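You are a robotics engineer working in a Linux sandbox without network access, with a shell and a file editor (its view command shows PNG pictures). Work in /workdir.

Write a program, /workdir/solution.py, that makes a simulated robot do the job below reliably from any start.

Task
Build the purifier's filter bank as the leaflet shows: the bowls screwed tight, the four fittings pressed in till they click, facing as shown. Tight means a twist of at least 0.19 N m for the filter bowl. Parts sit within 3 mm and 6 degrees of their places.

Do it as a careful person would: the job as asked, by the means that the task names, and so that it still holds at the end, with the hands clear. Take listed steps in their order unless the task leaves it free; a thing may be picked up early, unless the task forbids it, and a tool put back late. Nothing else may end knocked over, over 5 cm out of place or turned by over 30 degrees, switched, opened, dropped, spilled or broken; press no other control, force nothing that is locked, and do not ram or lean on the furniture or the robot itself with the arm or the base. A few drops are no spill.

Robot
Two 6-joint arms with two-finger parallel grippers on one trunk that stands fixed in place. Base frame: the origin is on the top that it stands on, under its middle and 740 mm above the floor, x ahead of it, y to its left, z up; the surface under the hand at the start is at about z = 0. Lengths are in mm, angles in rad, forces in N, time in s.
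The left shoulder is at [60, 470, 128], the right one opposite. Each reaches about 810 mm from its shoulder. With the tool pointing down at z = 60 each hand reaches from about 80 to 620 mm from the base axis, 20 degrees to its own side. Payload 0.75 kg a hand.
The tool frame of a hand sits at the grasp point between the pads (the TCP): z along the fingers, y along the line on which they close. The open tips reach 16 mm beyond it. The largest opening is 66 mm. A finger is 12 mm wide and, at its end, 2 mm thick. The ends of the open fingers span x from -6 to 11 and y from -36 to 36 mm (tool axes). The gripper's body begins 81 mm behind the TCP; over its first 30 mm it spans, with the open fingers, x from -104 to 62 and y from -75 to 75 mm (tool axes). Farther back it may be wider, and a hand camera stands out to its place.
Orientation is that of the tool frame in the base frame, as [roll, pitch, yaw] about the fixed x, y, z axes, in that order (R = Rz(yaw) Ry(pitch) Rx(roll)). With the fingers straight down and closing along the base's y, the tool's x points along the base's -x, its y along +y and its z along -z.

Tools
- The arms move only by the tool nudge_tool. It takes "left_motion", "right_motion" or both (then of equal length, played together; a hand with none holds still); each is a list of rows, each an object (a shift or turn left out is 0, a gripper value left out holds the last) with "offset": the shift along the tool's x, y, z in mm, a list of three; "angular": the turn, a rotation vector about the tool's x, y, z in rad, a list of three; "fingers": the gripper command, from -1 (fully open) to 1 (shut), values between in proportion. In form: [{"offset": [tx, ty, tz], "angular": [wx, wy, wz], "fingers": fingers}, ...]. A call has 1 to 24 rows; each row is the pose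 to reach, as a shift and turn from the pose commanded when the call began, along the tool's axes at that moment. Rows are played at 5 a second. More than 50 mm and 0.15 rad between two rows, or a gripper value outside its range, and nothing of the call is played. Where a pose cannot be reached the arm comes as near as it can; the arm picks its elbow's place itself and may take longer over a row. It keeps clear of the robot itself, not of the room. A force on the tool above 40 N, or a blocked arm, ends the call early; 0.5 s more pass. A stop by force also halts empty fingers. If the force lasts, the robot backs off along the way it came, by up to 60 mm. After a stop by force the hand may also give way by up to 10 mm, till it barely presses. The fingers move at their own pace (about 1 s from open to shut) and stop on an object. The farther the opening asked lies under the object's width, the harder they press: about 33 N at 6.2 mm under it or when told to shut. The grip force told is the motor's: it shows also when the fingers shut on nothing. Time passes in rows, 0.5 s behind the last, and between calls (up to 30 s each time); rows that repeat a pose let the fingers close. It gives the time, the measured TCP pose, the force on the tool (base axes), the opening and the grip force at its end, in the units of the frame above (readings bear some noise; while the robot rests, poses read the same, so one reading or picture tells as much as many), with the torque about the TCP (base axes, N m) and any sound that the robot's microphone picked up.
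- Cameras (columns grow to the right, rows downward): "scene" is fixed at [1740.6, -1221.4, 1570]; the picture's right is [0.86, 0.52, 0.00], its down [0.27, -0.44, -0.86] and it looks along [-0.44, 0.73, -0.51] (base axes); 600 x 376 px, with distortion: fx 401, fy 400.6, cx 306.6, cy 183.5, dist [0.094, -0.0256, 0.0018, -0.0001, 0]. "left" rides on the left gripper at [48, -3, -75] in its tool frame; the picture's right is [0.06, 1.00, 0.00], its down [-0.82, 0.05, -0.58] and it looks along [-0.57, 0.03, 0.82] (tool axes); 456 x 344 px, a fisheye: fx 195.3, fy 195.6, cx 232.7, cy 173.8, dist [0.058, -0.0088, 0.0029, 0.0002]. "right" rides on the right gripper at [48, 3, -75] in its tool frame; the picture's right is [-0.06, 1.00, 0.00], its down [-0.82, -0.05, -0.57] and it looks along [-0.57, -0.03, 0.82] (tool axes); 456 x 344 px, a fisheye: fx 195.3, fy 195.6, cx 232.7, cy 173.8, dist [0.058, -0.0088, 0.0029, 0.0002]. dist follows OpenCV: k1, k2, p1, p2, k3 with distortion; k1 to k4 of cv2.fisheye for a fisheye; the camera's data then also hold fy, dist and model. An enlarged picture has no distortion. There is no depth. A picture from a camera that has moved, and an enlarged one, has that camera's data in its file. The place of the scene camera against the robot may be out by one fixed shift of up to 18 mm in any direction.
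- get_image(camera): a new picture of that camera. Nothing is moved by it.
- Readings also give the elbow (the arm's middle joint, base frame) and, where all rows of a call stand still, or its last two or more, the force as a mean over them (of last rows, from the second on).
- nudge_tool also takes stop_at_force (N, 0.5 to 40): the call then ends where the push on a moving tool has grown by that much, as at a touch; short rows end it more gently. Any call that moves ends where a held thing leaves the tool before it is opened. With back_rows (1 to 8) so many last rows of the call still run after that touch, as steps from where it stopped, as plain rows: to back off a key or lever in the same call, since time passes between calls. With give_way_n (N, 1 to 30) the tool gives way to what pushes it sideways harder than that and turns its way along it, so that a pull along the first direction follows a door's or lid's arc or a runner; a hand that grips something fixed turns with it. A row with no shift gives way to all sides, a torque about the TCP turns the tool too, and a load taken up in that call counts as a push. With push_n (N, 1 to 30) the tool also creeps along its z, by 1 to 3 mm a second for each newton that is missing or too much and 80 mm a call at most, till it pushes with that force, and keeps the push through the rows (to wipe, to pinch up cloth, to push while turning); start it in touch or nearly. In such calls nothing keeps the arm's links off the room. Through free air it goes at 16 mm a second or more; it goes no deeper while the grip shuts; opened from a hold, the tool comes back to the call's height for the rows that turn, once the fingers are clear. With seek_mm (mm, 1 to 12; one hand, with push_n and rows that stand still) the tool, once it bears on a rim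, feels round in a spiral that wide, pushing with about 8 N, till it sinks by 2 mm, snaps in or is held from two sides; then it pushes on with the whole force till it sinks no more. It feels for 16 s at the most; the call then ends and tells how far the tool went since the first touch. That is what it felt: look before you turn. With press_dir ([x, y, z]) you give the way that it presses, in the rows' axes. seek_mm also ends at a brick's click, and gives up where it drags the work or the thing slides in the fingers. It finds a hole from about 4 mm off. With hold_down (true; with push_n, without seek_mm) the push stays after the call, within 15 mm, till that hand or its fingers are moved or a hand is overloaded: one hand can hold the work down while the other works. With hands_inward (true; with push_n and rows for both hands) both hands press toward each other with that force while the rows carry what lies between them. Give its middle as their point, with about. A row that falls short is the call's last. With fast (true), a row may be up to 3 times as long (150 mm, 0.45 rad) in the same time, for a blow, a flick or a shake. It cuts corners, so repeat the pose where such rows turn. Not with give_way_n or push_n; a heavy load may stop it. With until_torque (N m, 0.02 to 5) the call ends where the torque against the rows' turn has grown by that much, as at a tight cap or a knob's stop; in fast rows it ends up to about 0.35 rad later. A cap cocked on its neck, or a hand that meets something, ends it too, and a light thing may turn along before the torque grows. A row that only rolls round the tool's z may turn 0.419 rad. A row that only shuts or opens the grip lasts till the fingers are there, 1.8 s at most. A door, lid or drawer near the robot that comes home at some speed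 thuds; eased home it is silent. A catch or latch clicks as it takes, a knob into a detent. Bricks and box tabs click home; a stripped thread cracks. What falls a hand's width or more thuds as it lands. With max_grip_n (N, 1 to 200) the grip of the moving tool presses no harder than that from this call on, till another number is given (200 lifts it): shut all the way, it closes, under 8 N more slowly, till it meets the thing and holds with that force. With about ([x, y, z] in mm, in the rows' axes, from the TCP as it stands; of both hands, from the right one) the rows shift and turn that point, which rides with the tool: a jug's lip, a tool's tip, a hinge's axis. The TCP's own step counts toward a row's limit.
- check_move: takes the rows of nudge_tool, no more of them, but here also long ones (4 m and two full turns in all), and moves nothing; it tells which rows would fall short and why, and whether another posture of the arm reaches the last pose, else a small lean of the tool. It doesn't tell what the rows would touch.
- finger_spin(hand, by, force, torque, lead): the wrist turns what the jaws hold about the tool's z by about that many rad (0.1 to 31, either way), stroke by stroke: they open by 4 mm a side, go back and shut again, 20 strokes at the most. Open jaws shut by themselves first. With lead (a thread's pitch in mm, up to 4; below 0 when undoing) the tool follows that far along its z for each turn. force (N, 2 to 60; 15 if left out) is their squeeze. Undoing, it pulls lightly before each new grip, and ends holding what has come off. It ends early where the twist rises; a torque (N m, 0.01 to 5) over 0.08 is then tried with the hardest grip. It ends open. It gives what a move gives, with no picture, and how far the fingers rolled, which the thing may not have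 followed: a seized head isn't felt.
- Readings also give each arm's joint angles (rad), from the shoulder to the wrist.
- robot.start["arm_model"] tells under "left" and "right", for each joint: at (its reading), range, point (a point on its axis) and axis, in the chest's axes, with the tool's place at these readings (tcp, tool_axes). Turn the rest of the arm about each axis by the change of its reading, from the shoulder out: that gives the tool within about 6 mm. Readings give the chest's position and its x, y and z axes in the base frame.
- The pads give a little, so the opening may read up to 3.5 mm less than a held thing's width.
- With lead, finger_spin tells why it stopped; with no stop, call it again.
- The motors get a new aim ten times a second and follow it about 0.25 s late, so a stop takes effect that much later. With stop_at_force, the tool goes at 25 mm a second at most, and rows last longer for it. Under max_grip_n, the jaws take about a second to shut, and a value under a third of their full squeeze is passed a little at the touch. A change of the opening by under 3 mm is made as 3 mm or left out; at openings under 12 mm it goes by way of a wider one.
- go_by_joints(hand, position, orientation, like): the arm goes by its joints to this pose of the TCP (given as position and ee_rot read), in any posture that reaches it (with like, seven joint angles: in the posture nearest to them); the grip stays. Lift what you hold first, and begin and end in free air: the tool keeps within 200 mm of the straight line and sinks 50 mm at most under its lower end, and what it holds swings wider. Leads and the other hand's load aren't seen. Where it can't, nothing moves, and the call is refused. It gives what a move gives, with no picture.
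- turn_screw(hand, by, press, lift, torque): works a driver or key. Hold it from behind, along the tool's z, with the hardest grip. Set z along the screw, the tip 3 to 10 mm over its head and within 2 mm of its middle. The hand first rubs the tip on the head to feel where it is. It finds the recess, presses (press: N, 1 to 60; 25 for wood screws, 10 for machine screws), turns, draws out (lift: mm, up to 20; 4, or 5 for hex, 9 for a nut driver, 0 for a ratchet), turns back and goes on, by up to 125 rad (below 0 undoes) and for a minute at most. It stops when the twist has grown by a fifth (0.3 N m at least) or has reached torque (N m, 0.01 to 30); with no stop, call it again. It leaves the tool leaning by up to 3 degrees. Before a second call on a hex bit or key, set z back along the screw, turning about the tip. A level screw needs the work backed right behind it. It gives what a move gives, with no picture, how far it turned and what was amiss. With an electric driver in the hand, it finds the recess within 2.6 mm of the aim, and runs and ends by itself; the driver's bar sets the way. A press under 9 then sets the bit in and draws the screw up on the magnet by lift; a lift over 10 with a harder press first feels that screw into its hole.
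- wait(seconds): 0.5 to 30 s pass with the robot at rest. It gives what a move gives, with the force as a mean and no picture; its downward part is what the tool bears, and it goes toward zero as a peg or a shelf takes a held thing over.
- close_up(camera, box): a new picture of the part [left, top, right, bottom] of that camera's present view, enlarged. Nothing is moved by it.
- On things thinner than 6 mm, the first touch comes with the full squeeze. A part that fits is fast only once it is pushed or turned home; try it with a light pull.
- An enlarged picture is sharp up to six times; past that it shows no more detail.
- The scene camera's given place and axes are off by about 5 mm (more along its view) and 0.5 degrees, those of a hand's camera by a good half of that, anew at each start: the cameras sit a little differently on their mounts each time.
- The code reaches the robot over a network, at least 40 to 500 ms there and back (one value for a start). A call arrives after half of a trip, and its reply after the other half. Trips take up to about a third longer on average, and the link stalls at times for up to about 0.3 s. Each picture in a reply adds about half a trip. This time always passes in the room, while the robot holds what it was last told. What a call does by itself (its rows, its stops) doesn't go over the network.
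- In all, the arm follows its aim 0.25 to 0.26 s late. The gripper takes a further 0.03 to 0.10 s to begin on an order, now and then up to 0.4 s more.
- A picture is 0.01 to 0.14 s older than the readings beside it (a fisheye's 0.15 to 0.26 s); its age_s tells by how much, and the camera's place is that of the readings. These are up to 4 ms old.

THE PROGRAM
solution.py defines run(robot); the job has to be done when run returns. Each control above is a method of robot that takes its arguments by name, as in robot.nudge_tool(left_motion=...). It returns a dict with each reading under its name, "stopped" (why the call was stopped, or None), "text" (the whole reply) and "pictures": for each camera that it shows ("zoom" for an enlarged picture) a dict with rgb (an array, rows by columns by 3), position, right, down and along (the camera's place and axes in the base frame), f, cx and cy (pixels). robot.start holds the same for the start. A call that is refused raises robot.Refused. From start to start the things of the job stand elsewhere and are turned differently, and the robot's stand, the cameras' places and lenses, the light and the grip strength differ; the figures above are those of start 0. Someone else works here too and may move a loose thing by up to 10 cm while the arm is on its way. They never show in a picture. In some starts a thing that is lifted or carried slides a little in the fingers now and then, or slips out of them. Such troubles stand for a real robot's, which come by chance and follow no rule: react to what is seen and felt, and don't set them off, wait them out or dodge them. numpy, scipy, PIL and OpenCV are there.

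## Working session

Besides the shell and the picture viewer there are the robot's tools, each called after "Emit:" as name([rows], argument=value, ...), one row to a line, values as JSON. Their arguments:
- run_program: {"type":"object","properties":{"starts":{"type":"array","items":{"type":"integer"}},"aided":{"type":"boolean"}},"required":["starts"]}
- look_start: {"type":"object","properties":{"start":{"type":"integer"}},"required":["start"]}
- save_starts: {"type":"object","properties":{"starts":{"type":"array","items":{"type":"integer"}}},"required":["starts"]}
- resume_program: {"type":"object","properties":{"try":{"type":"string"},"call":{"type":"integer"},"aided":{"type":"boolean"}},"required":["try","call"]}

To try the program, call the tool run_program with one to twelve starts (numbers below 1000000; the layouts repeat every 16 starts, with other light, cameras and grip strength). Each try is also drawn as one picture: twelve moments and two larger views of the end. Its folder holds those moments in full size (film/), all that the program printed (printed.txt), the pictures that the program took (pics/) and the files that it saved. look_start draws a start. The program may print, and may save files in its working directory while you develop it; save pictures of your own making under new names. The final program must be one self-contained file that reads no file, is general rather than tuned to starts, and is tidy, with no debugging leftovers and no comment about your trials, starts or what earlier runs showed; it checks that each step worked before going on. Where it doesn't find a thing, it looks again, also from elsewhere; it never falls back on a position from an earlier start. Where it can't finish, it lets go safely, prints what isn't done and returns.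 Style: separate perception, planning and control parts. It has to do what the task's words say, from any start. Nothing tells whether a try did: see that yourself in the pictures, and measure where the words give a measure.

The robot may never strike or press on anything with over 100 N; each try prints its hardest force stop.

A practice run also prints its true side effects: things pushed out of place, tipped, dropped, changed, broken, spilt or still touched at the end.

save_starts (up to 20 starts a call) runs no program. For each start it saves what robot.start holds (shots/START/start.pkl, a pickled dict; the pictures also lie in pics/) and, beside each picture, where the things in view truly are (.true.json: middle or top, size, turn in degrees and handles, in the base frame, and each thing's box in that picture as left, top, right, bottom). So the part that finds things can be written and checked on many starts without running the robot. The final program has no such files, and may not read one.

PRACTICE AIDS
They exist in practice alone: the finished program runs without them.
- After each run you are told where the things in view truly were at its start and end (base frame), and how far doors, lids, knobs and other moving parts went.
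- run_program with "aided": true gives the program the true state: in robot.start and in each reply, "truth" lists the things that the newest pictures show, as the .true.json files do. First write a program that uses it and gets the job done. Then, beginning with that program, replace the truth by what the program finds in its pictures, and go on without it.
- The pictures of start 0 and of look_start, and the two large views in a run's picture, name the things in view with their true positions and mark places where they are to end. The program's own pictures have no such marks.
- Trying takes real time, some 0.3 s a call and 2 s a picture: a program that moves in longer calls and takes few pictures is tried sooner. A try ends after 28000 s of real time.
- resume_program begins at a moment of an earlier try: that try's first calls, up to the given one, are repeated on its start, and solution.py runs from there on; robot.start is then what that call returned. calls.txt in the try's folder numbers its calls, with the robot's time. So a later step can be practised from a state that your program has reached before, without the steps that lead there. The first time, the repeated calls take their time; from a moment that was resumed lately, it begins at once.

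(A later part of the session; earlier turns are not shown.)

```bash
cd /workdir; wc -l src/*; ls dev; cat src/00_head* src/10_geometry* src/20_shapes* src/22_hand* src/24_things*
```

```text
    19 src/00_head.py
   149 src/10_geometry.py
   155 src/20_shapes.py
    91 src/22_hand.py
   257 src/24_things.py
   219 src/30_vision.py
   189 src/35_search.py
    76 src/40_calibration.py
   157 src/45_tracking.py
   230 src/50_control.py
   359 src/60_planning.py
   217 src/70_scout.py
   394 src/80_skills.py
   146 src/90_job.py
  2658 total
__pycache__
ba.py
base.py
bowl_loads.pkl
c1.py
c2.py
calls.py
ct.py
dr.py
dry.py
e1.py
e2.py
e3.py
e4.py
e5.py
e6.py
e7.py
e8.py
ed.py
fake.py
fitstats.py
gauges.pkl
h1.py
h10.py
h11.py
h12.py
h13.py
h2.py
h3.py
h4.py
h5.py
h6.py
h7.py
h8.py
h9.py
jf.py
lg.sh
lib.py
loads.pkl
o1.txt
o2.txt
opt.py
recorder.py
seals.py
sealtilt.py
setup.py
sf.py
showv.py
slips.py
sm.sh
stoppers.pkl
t1.py
t10.py
t11.py
t12.py
t13.py
t14.py
t15.py
t16.py
t17.py
t18.py
t19.py
t2.py
t20.py
t21.py
t22.py
t23.py
t24.py
t25.py
t26.py
t27.py
t28.py
t29.py
t3.py
t30.py
t31.py
t32.py
t33.py
t34.py
t35.py
t36.py
t37.py
t4.py
t40.py
t41.py
t42.py
t43.py
t44.py
t45.py
t5.py
t6.py
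t7.py
t8.py
t9.py
tr.sh
trays.py
truth.py
tv.py
vis0.py
why.py
world0.pkl
world1.pkl
world11.pkl
world13.pkl
world14.pkl
world15.pkl
world2.pkl
world3.pkl
world5.pkl
world6.pkl
world7.pkl
world9.pkl
x_bowl.py
x_drop.py
x_end.py
x_seal.py
"""Builds the purifier's filter bank with two soft, roughly calibrated arms.

The file has five parts: geometry, models of the things, perception, control and
planning, followed by the job itself. Lengths are in mm, angles in rad.
"""
from contextlib import suppress
from copy import copy
from dataclasses import dataclass, field
from functools import cached_property, lru_cache
from itertools import product, takewhile

import cv2
import numpy as np
from scipy.ndimage import gaussian_filter1d, maximum_filter
from scipy.optimize import least_squares
from scipy.spatial import ConvexHull
from scipy.spatial.transform import Rotation

cv2.setNumThreads(1)
# ======================================================================================
# Geometry
# ======================================================================================

X, Y, Z = np.eye(3)
DEG = np.pi / 180


def turn(vector):
    """The rotation matrix of a rotation vector."""
    return cv2.Rodrigues(np.asarray(vector, float))[0]


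def turn_vector(matrix):
    return Rotation.from_matrix(matrix).as_rotvec()


def unit(v):
    return v / (np.linalg.norm(v, axis=-1, keepdims=True) + 1e-12)


def wrap(angle):
    return (angle + np.pi) % (2 * np.pi) - np.pi


def bearing(v):
    return float(np.arctan2(v[1], v[0]))


def turn_between(a, b):
    """The shortest rotation that takes the unit vector a to b."""
    axis = np.cross(a, b)
    return turn(unit(axis) * np.arctan2(np.linalg.norm(axis), a @ b))


def twist_length(twist):
    return max(np.linalg.norm(twist[:3]), 290 * np.linalg.norm(twist[3:]))


class Pose:
    """A place p and axes R (as columns)."""

    def __init__(self, p=(0, 0, 0), R=np.eye(3)):
        self.p, self.R = np.array(p, float), np.array(R, float)

    def __matmul__(self, other):
        return Pose(self.at(other.p), self.R @ other.R)

    def at(self, points):
        return np.asarray(points, float) @ self.R.T + self.p

    def local(self, points):
        return (np.asarray(points, float) - self.p) @ self.R

    def inverse(self):
        return Pose(-self.R.T @ self.p, self.R.T)

    def shifted(self, step):
        return Pose(self.p + step, self.R)

    def twisted(self, twist):
        """Shifted by twist[:3] and turned about its own origin by twist[3:]."""
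        return Pose(self.p + twist[:3], turn(twist[3:]) @ self.R)

    def twist_to(self, other):
        return np.r_[other.p - self.p, turn_vector(other.R @ self.R.T)]

    def turned_about(self, point, vector):
        R = turn(vector)
        return Pose(point + R @ (self.p - point), R @ self.R)

    @property
    def axis(self):
        return self.R[:, 2]

    @property
    def yaw(self):
        return bearing(self.R[:, 0])


def upright(p, yaw=0.0):
    return Pose(p, turn(Z * yaw))


def tool_axes(heading, lean):
    """Tool axes with level jaws, the fingers leaning from straight down toward a heading."""
    return turn(Z * heading) @ turn(Y * (np.pi - lean))


def lean_of(tool):
    return float(np.arccos(np.clip(-tool.axis[2], -1, 1)))


class Kinematics:
    """One arm: waist, shoulder, elbow, forearm roll, wrist pitch and wrist roll."""

    UPPER = np.array([60.0, 0.0, 300.0])
    FORE = 300.0
    HAND = 199.7
    LOW = np.array([-3.05, -1.81, 0.22, -3.05, -1.83, -3.05])
    HIGH = np.array([3.05, 1.22, 3.10, 3.05, 2.19, 3.05])

    def __init__(self, shoulder):
        self.shoulder = np.array(shoulder, float)

    def chain(self, q):
        """The tool's pose, and each joint's axis with a point on it."""
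        waist = turn(Z * q[0])
        upper = waist @ turn(Y * q[1])
        fore = upper @ turn(Y * q[2])
        rolled = fore @ turn(Z * q[3])
        pitched = rolled @ turn(Y * q[4])
        elbow = self.shoulder + upper @ self.UPPER
        wrist = elbow + fore[:, 2] * self.FORE
        tool = Pose(wrist + pitched[:, 2] * self.HAND, pitched @ turn(Z * q[5]))
        axes = np.array([Z, waist[:, 1], waist[:, 1], fore[:, 2], rolled[:, 1], pitched[:, 2]])
        return tool, axes, np.array([self.shoulder, self.shoulder, elbow, wrist, wrist, wrist])

    def forward(self, q):
        return self.chain(q)[0]

    def jacobian(self, q, point):
        _, axes, points = self.chain(q)
        return np.vstack([np.cross(axes, point - points).T, axes.T])

    def links(self, tool):
        """Points along the upper arm, the elbow and the forearm, and the arm's radius at each."""
        q = self.inverse(tool)
        upper = turn(Z * q[0]) @ turn(Y * q[1])
        elbow, wrist = self.shoulder + upper @ self.UPPER, tool.p - self.HAND * tool.axis
        points = np.vstack([self.shoulder + np.outer(np.arange(150, 300, 20), upper[:, 2]),
                            elbow + np.outer([-25, 25], upper[:, 1]), np.linspace(elbow, wrist, 13)])
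        return points, np.repeat([17, 26, 24, 33], [8, 4, 5, 6])

    def stretch(self, tool):
        """How far the wrist is from the shoulder."""
        return float(np.linalg.norm(tool.p - self.HAND * tool.axis - self.shoulder))

    def inverse(self, tool):
        """Joint angles with the elbow up and the wrist unflipped; the arm is stretched
        out toward a pose that lies too far off."""
        wrist = tool.p - self.HAND * tool.axis - self.shoulder
        upper, crank = np.linalg.norm(self.UPPER), np.arctan2(self.UPPER[0], self.UPPER[2])
        cosine = (wrist @ wrist - upper ** 2 - self.FORE ** 2) / (2 * upper * self.FORE)
        bend = np.arccos(np.clip(cosine, -1, 1))
        lift = np.arctan2(self.FORE * np.sin(bend), upper + self.FORE * np.cos(bend))
        q = [bearing(wrist), np.arctan2(np.hypot(*wrist[:2]), wrist[2]) - lift - crank, bend + crank]
        M = (turn(Z * q[0]) @ turn(Y * (q[1] + q[2]))).T @ tool.R
        return np.array(q + [bearing(M[:, 2]), np.arccos(np.clip(M[2, 2], -1, 1)), np.arctan2(M[2, 1], -M[2, 0])])
# ======================================================================================
# Models of the things
# ======================================================================================


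def across(axis):
    """Two unit vectors at right angles to an axis and to each other."""
    first = unit(np.cross(axis, X if abs(axis[0]) < 0.8 else Y))
    return first, np.cross(axis, first)


def circle(middle, axis, radius, count):
    angles = np.linspace(0, 2 * np.pi, count, endpoint=False)
    return middle + radius * np.c_[np.cos(angles), np.sin(angles)] @ across(axis)


@dataclass
class Shape:
    """A thing in its own frame: the edges to look for, the cylinders that hide what lies behind
    them, and the further convex pieces that take up room."""

    rims: list = field(default_factory=list)     # (middle, axis, radius)
    walls: list = field(default_factory=list)    # (one end, other end, radius)
    lines: list = field(default_factory=list)    # (one end, other end)
    solids: list = field(default_factory=list)   # (one end, other end, radius)
    blocks: list = field(default_factory=list)   # the corners of a convex piece
    spots: list = field(default_factory=list)    # points that show its colour, if no solids do
    grain: list = field(default_factory=list)    # points among ribs that run along z
    spacing: float = 5.0

    def rim(self, z, radius, xy=(0, 0)):
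        self.rims.append((np.array([*xy, z], float), Z, radius))
        return self

    def wall(self, low, high, radius, xy=(0, 0)):
        self.walls.append((np.array([*xy, low], float), np.array([*xy, high], float), radius))
        return self

    def solid(self, low, high, radius, xy=(0, 0)):
        self.solids.append((np.array([*xy, low], float), np.array([*xy, high], float), radius))
        return self

    def drum(self, a, b, radius):
        """A solid cylinder with its outline, along any axis."""
        a, b = np.array(a, float), np.array(b, float)
        axis = unit(b - a)
        self.rims += [(a, axis, radius), (b, axis, radius)]
        self.walls.append((a, b, radius))
        self.solids.append((a + 0.3 * axis, b - 0.3 * axis, radius - 0.1))
        return self

    def block(self, x, y, z):
        self.blocks.append(np.array(list(product(x, y, z)), float))
        return self

    def pillar(self, low, high, radius, xy=(0, 0)):
        self.blocks.append(np.vstack([circle((*xy, z), Z, radius / np.cos(np.pi / 12), 12) for z in (low, high)]))
        return self

    def line(self, a, b):
        self.lines.append((np.array(a, float), np.array(b, float)))
        return self

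    def hulls(self, grown):
        """For each convex piece, points that span it."""
        return [np.vstack([circle(end, unit(b - a), radius + grown, 16) for end in
                           (a - grown * unit(b - a), b + grown * unit(b - a))])
                for a, b, radius in self.solids] + self.blocks

    @cached_property
    def paint(self):
        """Points that show the thing's colour from any side."""
        return np.vstack(self.spots or [circle(a + (b - a) * share, unit(b - a), 0.8 * radius, 6) for a, b, radius
                                        in self.solids if radius > 6.5 for share in (0.3, 0.65, 0.95)])

    @cached_property
    def faces(self):
        """For each block, the planes that bound it. Further planes blunt its edges and corners."""
        ways = unit(np.array([way for way in product((-1.0, 0.0, 1.0), repeat=3) if any(way)]))
        return [np.unique(np.vstack([ConvexHull(block).equations, np.c_[ways, -(block @ ways.T).max(0)]]).round(4), axis=0)
                for block in self.blocks]

    @cached_property
    def skin(self):
        """Points all over the thing."""
        rings = [circle(a + (b - a) * share, unit(b - a), radius, 10) for a, b, radius in self.solids
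                 for share in np.linspace(0, 1, int(np.linalg.norm(b - a) / 25) + 2)]
        return np.vstack(rings + self.blocks)

    def edges(self, eye, spacing):
        """Points on the edges as seen from an eye, with the edges' directions."""
        points, tangents = [], []

        def add_line(a, b):
            count = max(2, int(np.linalg.norm(b - a) / spacing))
            points.append(a + np.outer((np.arange(count) + 0.5) / count, b - a))
            tangents.append(np.tile(unit(b - a), (count, 1)))

        for middle, axis, radius in self.rims:
            u, v = across(axis)
            angles = np.linspace(0, 2 * np.pi, max(16, int(2 * np.pi * radius / spacing)), endpoint=False)
            cos, sin = np.cos(angles)[:, None], np.sin(angles)[:, None]
            points.append(middle + radius * (cos * u + sin * v))
            tangents.append(cos * v - sin * u)
        for a, b, radius in self.walls:
            axis = unit(b - a)
            toward = (eye - a) - axis * ((eye - a) @ axis)
            ratio = radius / (np.linalg.norm(toward) + 1e-9)
            if ratio < 1:
                side = np.cross(axis, unit(toward)) * np.sqrt(1 - ratio ** 2)
                for sign in (-1, 1):
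                    out = radius * (unit(toward) * ratio + sign * side)
                    add_line(a + out, b + out)
        for a, b in self.lines:
            add_line(a, b)
        return np.vstack(points), np.vstack(tangents)

    def contains(self, point, margin):
        return bool(self.hides(point[None], point + 1e-3, margin)[0])

    def hides(self, points, eye, margin):
        """Which points lie behind the thing's solids, each grown by a margin."""
        hidden = np.zeros(len(points), bool)
        for a, b, radius in self.solids:
            axis, length = unit(b - a), np.linalg.norm(b - a)
            start, step = points - a, eye - points
            height, climb = start @ axis, step @ axis + 1e-9
            start, step = start - np.outer(height, axis), step - np.outer(climb, axis)
            ends = np.array([-margin - height, length + margin - height]) / climb
            first, last = np.maximum(ends.min(0), 0), np.minimum(ends.max(0), 1)
            nearest = np.clip(-(start * step).sum(1) / ((step * step).sum(1) + 1e-9), first, last)
            gap = np.linalg.norm(start + nearest[:, None] * step, axis=1)
            hidden |= (first < last) & (gap < radius + margin)
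        return hidden


@dataclass(eq=False)
class Body:
    """A shape at a pose. The columns of spread are the twists by which it may be off."""

    shape: Shape
    pose: Pose
    spread: np.ndarray = field(default_factory=lambda: np.zeros((6, 0)))


def spread_about(frame, origin, *sigmas):
    """The spread of a body at an origin, with errors along and about another frame's axes."""
    shifts = [np.r_[axis, 0, 0, 0] for axis in frame.R.T]
    turns = [np.r_[np.cross(axis, origin - frame.p), axis] for axis in frame.R.T]
    return np.array(shifts + turns).T * sigmas


def uncertain(shape, pose, *sigmas, frame=None):
    """A body that may be off along and about the axes of a frame, by default upright at its origin."""
    return Body(shape, pose, spread_about(frame or Pose(pose.p), pose.p, *sigmas))
# --------------------------------------------------------------------------------------
# The hand, in the tool's frame
# --------------------------------------------------------------------------------------

FULL_OPENING = 66.0
# Sections of a finger: z, least and greatest x, and its inner and outer face beyond the opening.
FINGER = np.array([[15.5, -2.5, 7.5, 0.0, 2.0], [0.0, -9.0, 12.0, 1.3, 9.5], [-35.0, -24.0, 21.0, 4.3, 25.0],
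                   [-50.0, -29.0, 30.0, 5.6, 29.0], [-60.0, -24.0, 26.0, 6.5, 29.0], [-75.0, -19.0, 22.0, 6.5, 29.0]])
TIP_X, TIP_Z, TIP_HALF_WIDTH = 2.5, 15.5, 5.0
PADS = np.array([[TIP_X, 0.0, z] for z in (-5.0, 5.0, TIP_Z)])
# Boxes round the rail, its plate, the two cameras and the wrist: the spans of x, y and z.
HAND_BOXES = [((-18, 18), (-75, 75), (-102, -75)), ((-32, 30), (-45, 45), (-104, -94)),
< truncated lines 468-486 >
...list(product(*axes)))
    return grid[((grid == grid.min(0)) | (grid == grid.max(0))).any(1)]


@lru_cache(None)
def hand_shape(opening):
    shape = Shape(blocks=finger_pieces(opening))
    for spans in HAND_BOXES:
        shape.block(*spans)
    return shape


@lru_cache(None)
def hand_points(opening):
    """Points on the hand, each with the room that it needs round it."""
    fingers = np.vstack([finger_section(z, opening, side, count=3 if z > -15 else 4)
                         for z in (15.5, 8, 0, -10, -20, -35, -50, -62) for side in (-1, 1)])
    body = np.vstack([box_points(spans, 17 if spans[2][0] > -150 else 34) for spans in HAND_BOXES])
    points = np.vstack([fingers, body])
    return points, np.interp(-points[:, 2], [-12, 0, 70], [0, 0.7, 4])


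@dataclass(eq=False)
class Grasp:
    """The tool's pose in a thing's frame, the thing's width between the jaws, and how poor a
    choice it is."""

    tool: Pose
    width: float
    cost: float = 0.0


def grasps(point, width, headings, leans, pad=3.0, above=-99.0, cost=0.0):
    """Grasps with level jaws that hold a point of a thing at z = pad of the tool, or nearer to the
    tips where these have to stay above some height of the thing. Angles are in degrees."""
    found = []
    for heading, lean in product(headings, leans):
        R, depth = tool_axes(heading * DEG, lean * DEG), pad
        if abs(lean) < 80:
            free = point[2] - above - TIP_HALF_WIDTH * abs(np.sin(lean * DEG))
            depth = max(pad, TIP_Z - free / np.cos(lean * DEG))
        awkward = ((abs(lean) - 15) / 40) ** 2 + 0.7 * (lean < 0)
        found.append(Grasp(Pose(point - R @ [TIP_X, 0, depth], R), width, cost + awkward))
    return found


def corner_grasps(point, width):
    """Leaning grasps in which the lowest corners of the fingertips lie beside a point."""
    return [Grasp(Pose(point - R @ (TIP_X + TIP_HALF_WIDTH, 0, TIP_Z), R), width, (lean / 25) ** 2)
            for lean in (10, 16, 22, 28, 34, 40) for R in [tool_axes(0, lean * DEG)]]


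def rim_grasps(point, width, headings, leans, pad, cost):
    """Grasps across a cylinder that lies along x, for which the jaws need not be level."""
    found = []
    for heading, lean, side in product(headings, leans, (1, -1)):
        fingers = tool_axes(heading * DEG, lean * DEG)[:, 2]
        jaws = side * unit(np.cross(X, fingers))
        R = np.array([np.cross(jaws, fingers), jaws, fingers]).T
        found.append(Grasp(Pose(point - R @ [TIP_X, 0, pad], R), width, cost + (lean / 60) ** 2))
    return found
# --------------------------------------------------------------------------------------
# The head, the leaflet and the parts
# --------------------------------------------------------------------------------------

# The head's frame has its origin on the table, x toward the ports and y from IN to OUT.
SOCKETS = [(-17.0, y) for y in (-82.0, 0.0, 82.0)]
PORTS = [(46.1, y) for y in (-123.0, -41.0, 41.0, 123.0)]
DECK, COLLAR_TOP, PEG_TOP, PORT_TOP = 24.0, 40.0, 47.0, 38.2
CARTRIDGE_TOP, TUBE_TOP, CAP_TOP = 113.3, 121.0, 127.0
WALL_X, WALL_TOP = -66.5, 47.0
TRAY_TOP, TRAY_RIM, HOLDER_FLOOR = 4.0, 13.0, 6.0
LOOSE = 31.0   # the height of the foot of a fitting or bowl that stands loosely on its seat
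PERCH = 118.0  # that of a seal that has just been set onto its tube
SLID = 34.0    # that of a seal that has been slid down as far as the fingers go beside it
THREAD_START, PITCH = 32.5, 3.0
DIAL = np.array([9.4, 0.0, 42.0])


def head_shape():
    shape = Shape(spots=[(x, y, DECK) for x in (20, 55) for y in (-82, 0, 82)])
    shape.line((62.5, -135, DECK), (62.5, 135, DECK))
    shape.block((-66, 66), (-150, 150), (0, DECK)).block((WALL_X - 2, WALL_X + 2), (-150, 150), (0, WALL_TOP))
    for xy in SOCKETS:
        shape.rim(COLLAR_TOP, 32.8, xy).rim(COLLAR_TOP, 27.55, xy).pillar(DECK, COLLAR_TOP, 32.8, xy)
        shape.rim(PEG_TOP, 3.75, xy).wall(38, 44, 5.54, xy).solid(DECK, PEG_TOP - 1.5, 5.5, xy)
    for xy in PORTS:
        shape.rim(PORT_TOP, 4.87, xy).rim(PORT_TOP, 10.35, xy).solid(DECK, PORT_TOP, 10.35, xy)
    return shape


def leaflet_shape():
    """A board that leans back from its front edge, which is the frame's y axis, over a flat base."""
    board = np.array([[0, -210, 1], [0, 210, 1], [-133, 210, 269], [-133, -210, 269]], float)
    back = np.array([[-193, -210, 1], [-193, 210, 1]], float)
    shape = Shape(blocks=[np.vstack([board, back])], spots=list(0.93 * board + 0.07 * board.mean(0)), spacing=14.0)
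    for a, b in zip([*board, *back], [*np.roll(board, 1, axis=0), *board[:2]]):
        shape.line(a, b)
    return shape


def sleeve(height, radius, bore, chamfer):
    """A hollow cylinder whose bore is chamfered at both ends."""
    shape = Shape().wall(1, height - 1, radius).solid(chamfer + 0.3, height - chamfer - 0.3, radius - 0.1)
    return shape.rim(0.6, radius).rim(height - 0.6, radius).rim(chamfer, bore).rim(height - chamfer, bore)


def bowl_shape():
    shape = Shape().rim(0, 25.6).wall(1, 15, 25.6).rim(15, 29).rim(19, 29).wall(72, 107, 26.1)
    shape.grain = [point for z in (27, 40, 53, 66) for point in circle(Z * z, Z, 22, 7)]
    shape.spots = [point for z in (33, 70, 102) for point in circle(Z * z, Z, 20, 6)]
    return shape.rim(108, 26.1).rim(112, 22.2).solid(1, 107, 25.4).solid(15.3, 18.7, 28.8).pillar(0, 111, 26)


def stem():
    return Shape(spacing=3.0).drum((0, 0, 1.1), (0, 0, 12.8), 4.67)


def elbow_shape():
    """An elbow whose branch points along x."""
    shape = stem().drum((0, 0, 12.8), (0, 0, 36), 8.0).rim(38, 6.0).drum((21.5, 0, 29), (23.1, 0, 29), 6.05)
    root, end = np.array([[4.0, 0, 29], [20.5, 0, 29]])
    shape.rims += [(end, X, 7.5), (end + 2.6 * X, X, 2.9)]
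    shape.walls.append((root, end, 7.5))
    shape.solids.append((root, end - 0.3 * X, 7.4))
    return shape


def gauge_shape():
    """A gauge whose dial faces along x."""
    shape = stem().drum((-7, 0, 42), (8.1, 0, 42), 19.0).solid(12.8, 24, 6.4)
    shape.rims += [(np.array([-9.0, 0, 42]), X, 17.0), (DIAL, X, 17.0)]
    return shape


@dataclass(eq=False)
class Kind:
    """A kind of thing. A part's frame has its origin at the middle of its foot, z up."""

    name: str
    shape: Shape
    colour: str
    height: float = 0.0
    radius: float = 100.0
    grasps: list = ()
    entries: tuple = ()      # the heights at which its foot passes onto or into something
    home: float = 0.0        # the height of its foot in its seat
    push: float = 0.0        # the most force in N with which it is pressed home
    facing: float = None     # the yaw that it has in its seat, unless it is round
    clicks: bool = False
    reversible: bool = False

    @property
    def middle(self):
        return Z * self.height / 2

    def alike(self, pose):
        """The poses that cannot be told from this one."""
        ends = [pose]
        if self.reversible and pose.axis[2] < 0.7:
            ends.append(pose @ Pose(2 * self.middle, turn(X * np.pi)))
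        yaws = np.arange(-180, 180, 10) * DEG if self.facing is None else [0.0]
        return [end @ upright((0, 0, 0), yaw) for end in ends for yaw in yaws]

    def faces_right(self, pose, tolerance=25 * DEG):
        return self.facing is None or abs(wrap(pose.yaw - self.facing)) < tolerance

    def lying(self, level):
        """The poses in which it can lie along x on a level surface, its middle over the origin."""
        rolls = [0.0] if self.facing is None else [self.facing, self.facing + np.pi]
        return [Pose((-self.height / 2, 0, level + self.radius), turn(Y * np.pi / 2) @ turn(Z * roll))
                for roll in rolls if self.height > 2 * self.radius]


STEEP, SLANTED = (5, 15, 25, 33, 40), (5, 15, 25, 35, 45, 55)


def long_grasps(height, width, top, lying_pad):
    """Grasps near the top of a long part, and across its middle for when it lies."""
    return (grasps((0, 0, top), width, [0], SLANTED + (-25, -45), 4.0)
            + grasps((0, 0, 0.45 * height), width, [0], (-90, 90, -105, 105), lying_pad, cost=-3.0))


def cartridge(name, colour):
    return Kind(f"{name} cartridge", sleeve(79, 19.1, 9.85, 1.65), colour, 79, 19, long_grasps(79, 38, 64, 2.0),
                (TUBE_TOP,), 34.3, 25.0, reversible=True)


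def fitting(name, shape, colour, height, radius, ways, facing):
    return Kind(name, shape, colour, height, radius, ways, (PORT_TOP,), 26.0, 34.0, facing, clicks=True)


# To slide the head, the open fingers straddle its back wall, or its outer bowls once these are tight.
WALL_FORKS = [grasp for y, skew in product((-138, -122, -108, 108, 122, 138), (0, -15, 15))
              for grasp in grasps((WALL_X, y, 40), 15, [skew - 90 * np.sign(y)], (-25, -10, 5, 15, 25, 35), 8.0,
                                  cost=abs(skew) / 30)]
BOWL_FORKS = [grasp for (x, y), skew in product(SOCKETS[::2], (0, 15, 30))
              for grasp in grasps((x, y, 120), 63, [(skew - 90) * np.sign(y)], (5, 15, 25, 35, 45), 6.0, cost=skew / 30)]
ELBOW_GRASPS = (grasps((1, 0, 29), 16, (0, 180), (-40, -25, -10) + SLANTED, 6.0, 16.5)
                + grasps((7.5, 0, 29), 31, (-90, 90), (-45, 15, 45), 9.0, 16.5, 2.0))
GAUGE_GRASPS = (grasps((0, 0, 45), 17, (-90, 90), (-40, -25, -10) + SLANTED, 6.0)
                + grasps((0, 0, 42), 38, (0, 180), (-45, -10) + SLANTED[:-1], 9.0, cost=0.3)
                + rim_grasps((0, 0, 42), 38, (90, 100, 110, 120), (15, 25, 35, 45, 50), 9.5, 0.6))
STOPPER_GRASPS = grasps((0, 0, 24), 18, [0], SLANTED + (40, 50, -15, -40, -45, -50), 8.0, 16.5)
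# A seal is carried by its wall. It is tight on its tube: it is slid down by its rim, which
# keeps it square, and pressed home with the fingertips.
SEAL_GRASPS = [grasp for y, lean in product((-12.1, 12.1), STEEP)
               for grasp in grasps((0.11 * lean, y, 7), 7.8, [0], [lean], above=4.3)]
SEAL_SLIDES, SEAL_PRESSES = corner_grasps((-4.5, 0, -1.5), 32), corner_grasps((0.8, 0, 9.3), 23)

HEAD = Kind("filter head", head_shape(), "white")
LEAFLET = Kind("leaflet", leaflet_shape(), "white")
HOLDER, PEG = Shape().drum((0, 0, -2), (0, 0, 12.3), 9.0), Shape().solid(0, 22, 5.5)
TUBE = Kind("core tube", sleeve(96, 8.9, 5.85, 0.95), "grey", 96, 9, long_grasps(96, 18, 80, 9.0),
            (PEG_TOP,), 25.0, 15.0, reversible=True)
SEAL = Kind("rubber seal", sleeve(9.3, 16, 9.6, 1.35), "red", 9.3, 16, SEAL_GRASPS,
            (TUBE_TOP,), 25.0, 34.0, reversible=True)
SEDIMENT, CARBON, MINERAL = cartridge("sediment", "white"), cartridge("carbon", "black"), cartridge("mineral", "blue")
CAP = Kind("end cap", Shape().drum((0, 0, 0.4), (0, 0, 12.9), 17).rim(14, 15.7), "green", 14, 17,
           grasps((0, 0, 9), 34, [0], STEEP, above=3.5), (TUBE_TOP,), CARTRIDGE_TOP, 25.0)
BOWL = Kind("filter bowl", bowl_shape(), "clear", 112, 26, long_grasps(112, 53, 96, 2.0),
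            (CAP_TOP, CARTRIDGE_TOP, COLLAR_TOP), 25.0)
INLET = fitting("blue inlet elbow", elbow_shape(), "blue", 38, 8, ELBOW_GRASPS, -np.pi / 2)
OUTLET = fitting("yellow outlet elbow", elbow_shape(), "yellow", 38, 8, ELBOW_GRASPS, np.pi / 2)
GAUGE = fitting("pressure gauge", gauge_shape(), "black", 61, 8.5, GAUGE_GRASPS, 0.0)
STOPPER = fitting("red stopper", stem().drum((0, 0, 13.45), (0, 0, 28.55), 9.05).rim(29.4, 7.3), "red", 29.4, 9,
                  STOPPER_GRASPS, None)

TRAYS = [(TUBE, SEAL, INLET, OUTLET, GAUGE, STOPPER), (SEDIMENT, CARBON, MINERAL, CAP, BOWL)]   # left, right
# The leaflet's steps. Within a step the seat that is farthest from the parts' tray comes first.
STEPS = ([(TUBE, xy) for xy in SOCKETS] + [(SEAL, xy) for xy in SOCKETS]
         + list(zip((MINERAL, CARBON, SEDIMENT), SOCKETS[::-1]))
         + [(CAP, xy) for xy in SOCKETS[::-1]] + [(BOWL, xy) for xy in SOCKETS[::-1]]
         + [(INLET, PORTS[0]), (OUTLET, PORTS[3]), (GAUGE, PORTS[1]), (STOPPER, PORTS[2])])


@dataclass(eq=False)
class Part:
    """One part. Its pose is in the base frame while it is loose, in the head's while it is on
    a seat, and None while it is held or not found; then it is likely to be near some point. It is
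    done once it was felt and seen to be home."""

    kind: Kind
    pose: Pose = None
    seat: tuple = None
    done: bool = False
    near: np.ndarray = None
    clicked: bool = False    # a fitting was heard to click home
    turned: float = 0.0      # how far a bowl has been screwed down
    misses: tuple = ()       # the tool's poses, about its middle, at which it could not be gripped

    @property
    def centred(self):
        """Whether its foot is on its seat, and not beside that."""
        return bool(self.seat) and np.linalg.norm(self.pose.p[:2] - self.seat) < 6.5

    def accept(self, tolerance):
        """Counts it as done if it stands and faces as it should, no more than so far over its home."""
        self.done = (self.centred and self.pose.axis[2] > np.cos(7 * DEG) and self.kind.faces_right(self.pose, 4 * DEG)
                     and self.pose.p[2] < self.kind.home + tolerance)
        if self.done:
            self.pose = upright((*self.seat, self.kind.home), self.pose.yaw)


@dataclass
class Load:
    """A held part, its pose in the tool's frame, its width between the jaws, and if that pose was seen."""

    part: Part
    hold: Pose
    width: float
    seen: bool = False


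class World:
    """Where everything is believed to be."""

    def __init__(self):
        self.head, self.leaflet = None, None
        self.parts = [Part(kind) for kind, _ in STEPS]
        self.holders = []     # the pegs and holders on the trays
        self.clearings = []   # the middles of the trays

    def pose_of(self, part):
        return self.head @ part.pose if part.seat else part.pose

    def set(self, part, pose, seat=None):
        part.pose, part.seat = self.head.inverse() @ pose if seat else pose, seat

    @staticmethod
    def lose(part, near):
        part.pose, part.seat, part.done, part.near, part.turned = None, None, False, near, 0.0

    def seat_under(self, point, reach):
        return next((seat for seat in SOCKETS + PORTS if np.linalg.norm(self.head.local(point)[:2] - seat) < reach), None)

    def part_on(self, seat, kind):
        return next((part for part in self.parts if part.seat == seat and part.kind is kind), None)

    def is_done(self, kind, seat):
        return any(part.done for part in self.parts if part.seat == seat and part.kind is kind)

    def body_of(self, part):
        return Body(part.kind.shape, self.pose_of(part))

    def part_bodies(self, but=None):
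        return [self.body_of(part) for part in self.parts if part.pose and part is not but] + self.holders

    def fixtures(self):
        return [Body(kind.shape, pose) for kind, pose in ((HEAD, self.head), (LEAFLET, self.leaflet)) if pose]

    def bodies(self, but=None):
        return self.fixtures() + self.part_bodies(but)

    def with_head_at(self, pose):
        moved = copy(self)
        moved.head = pose
        return moved
```

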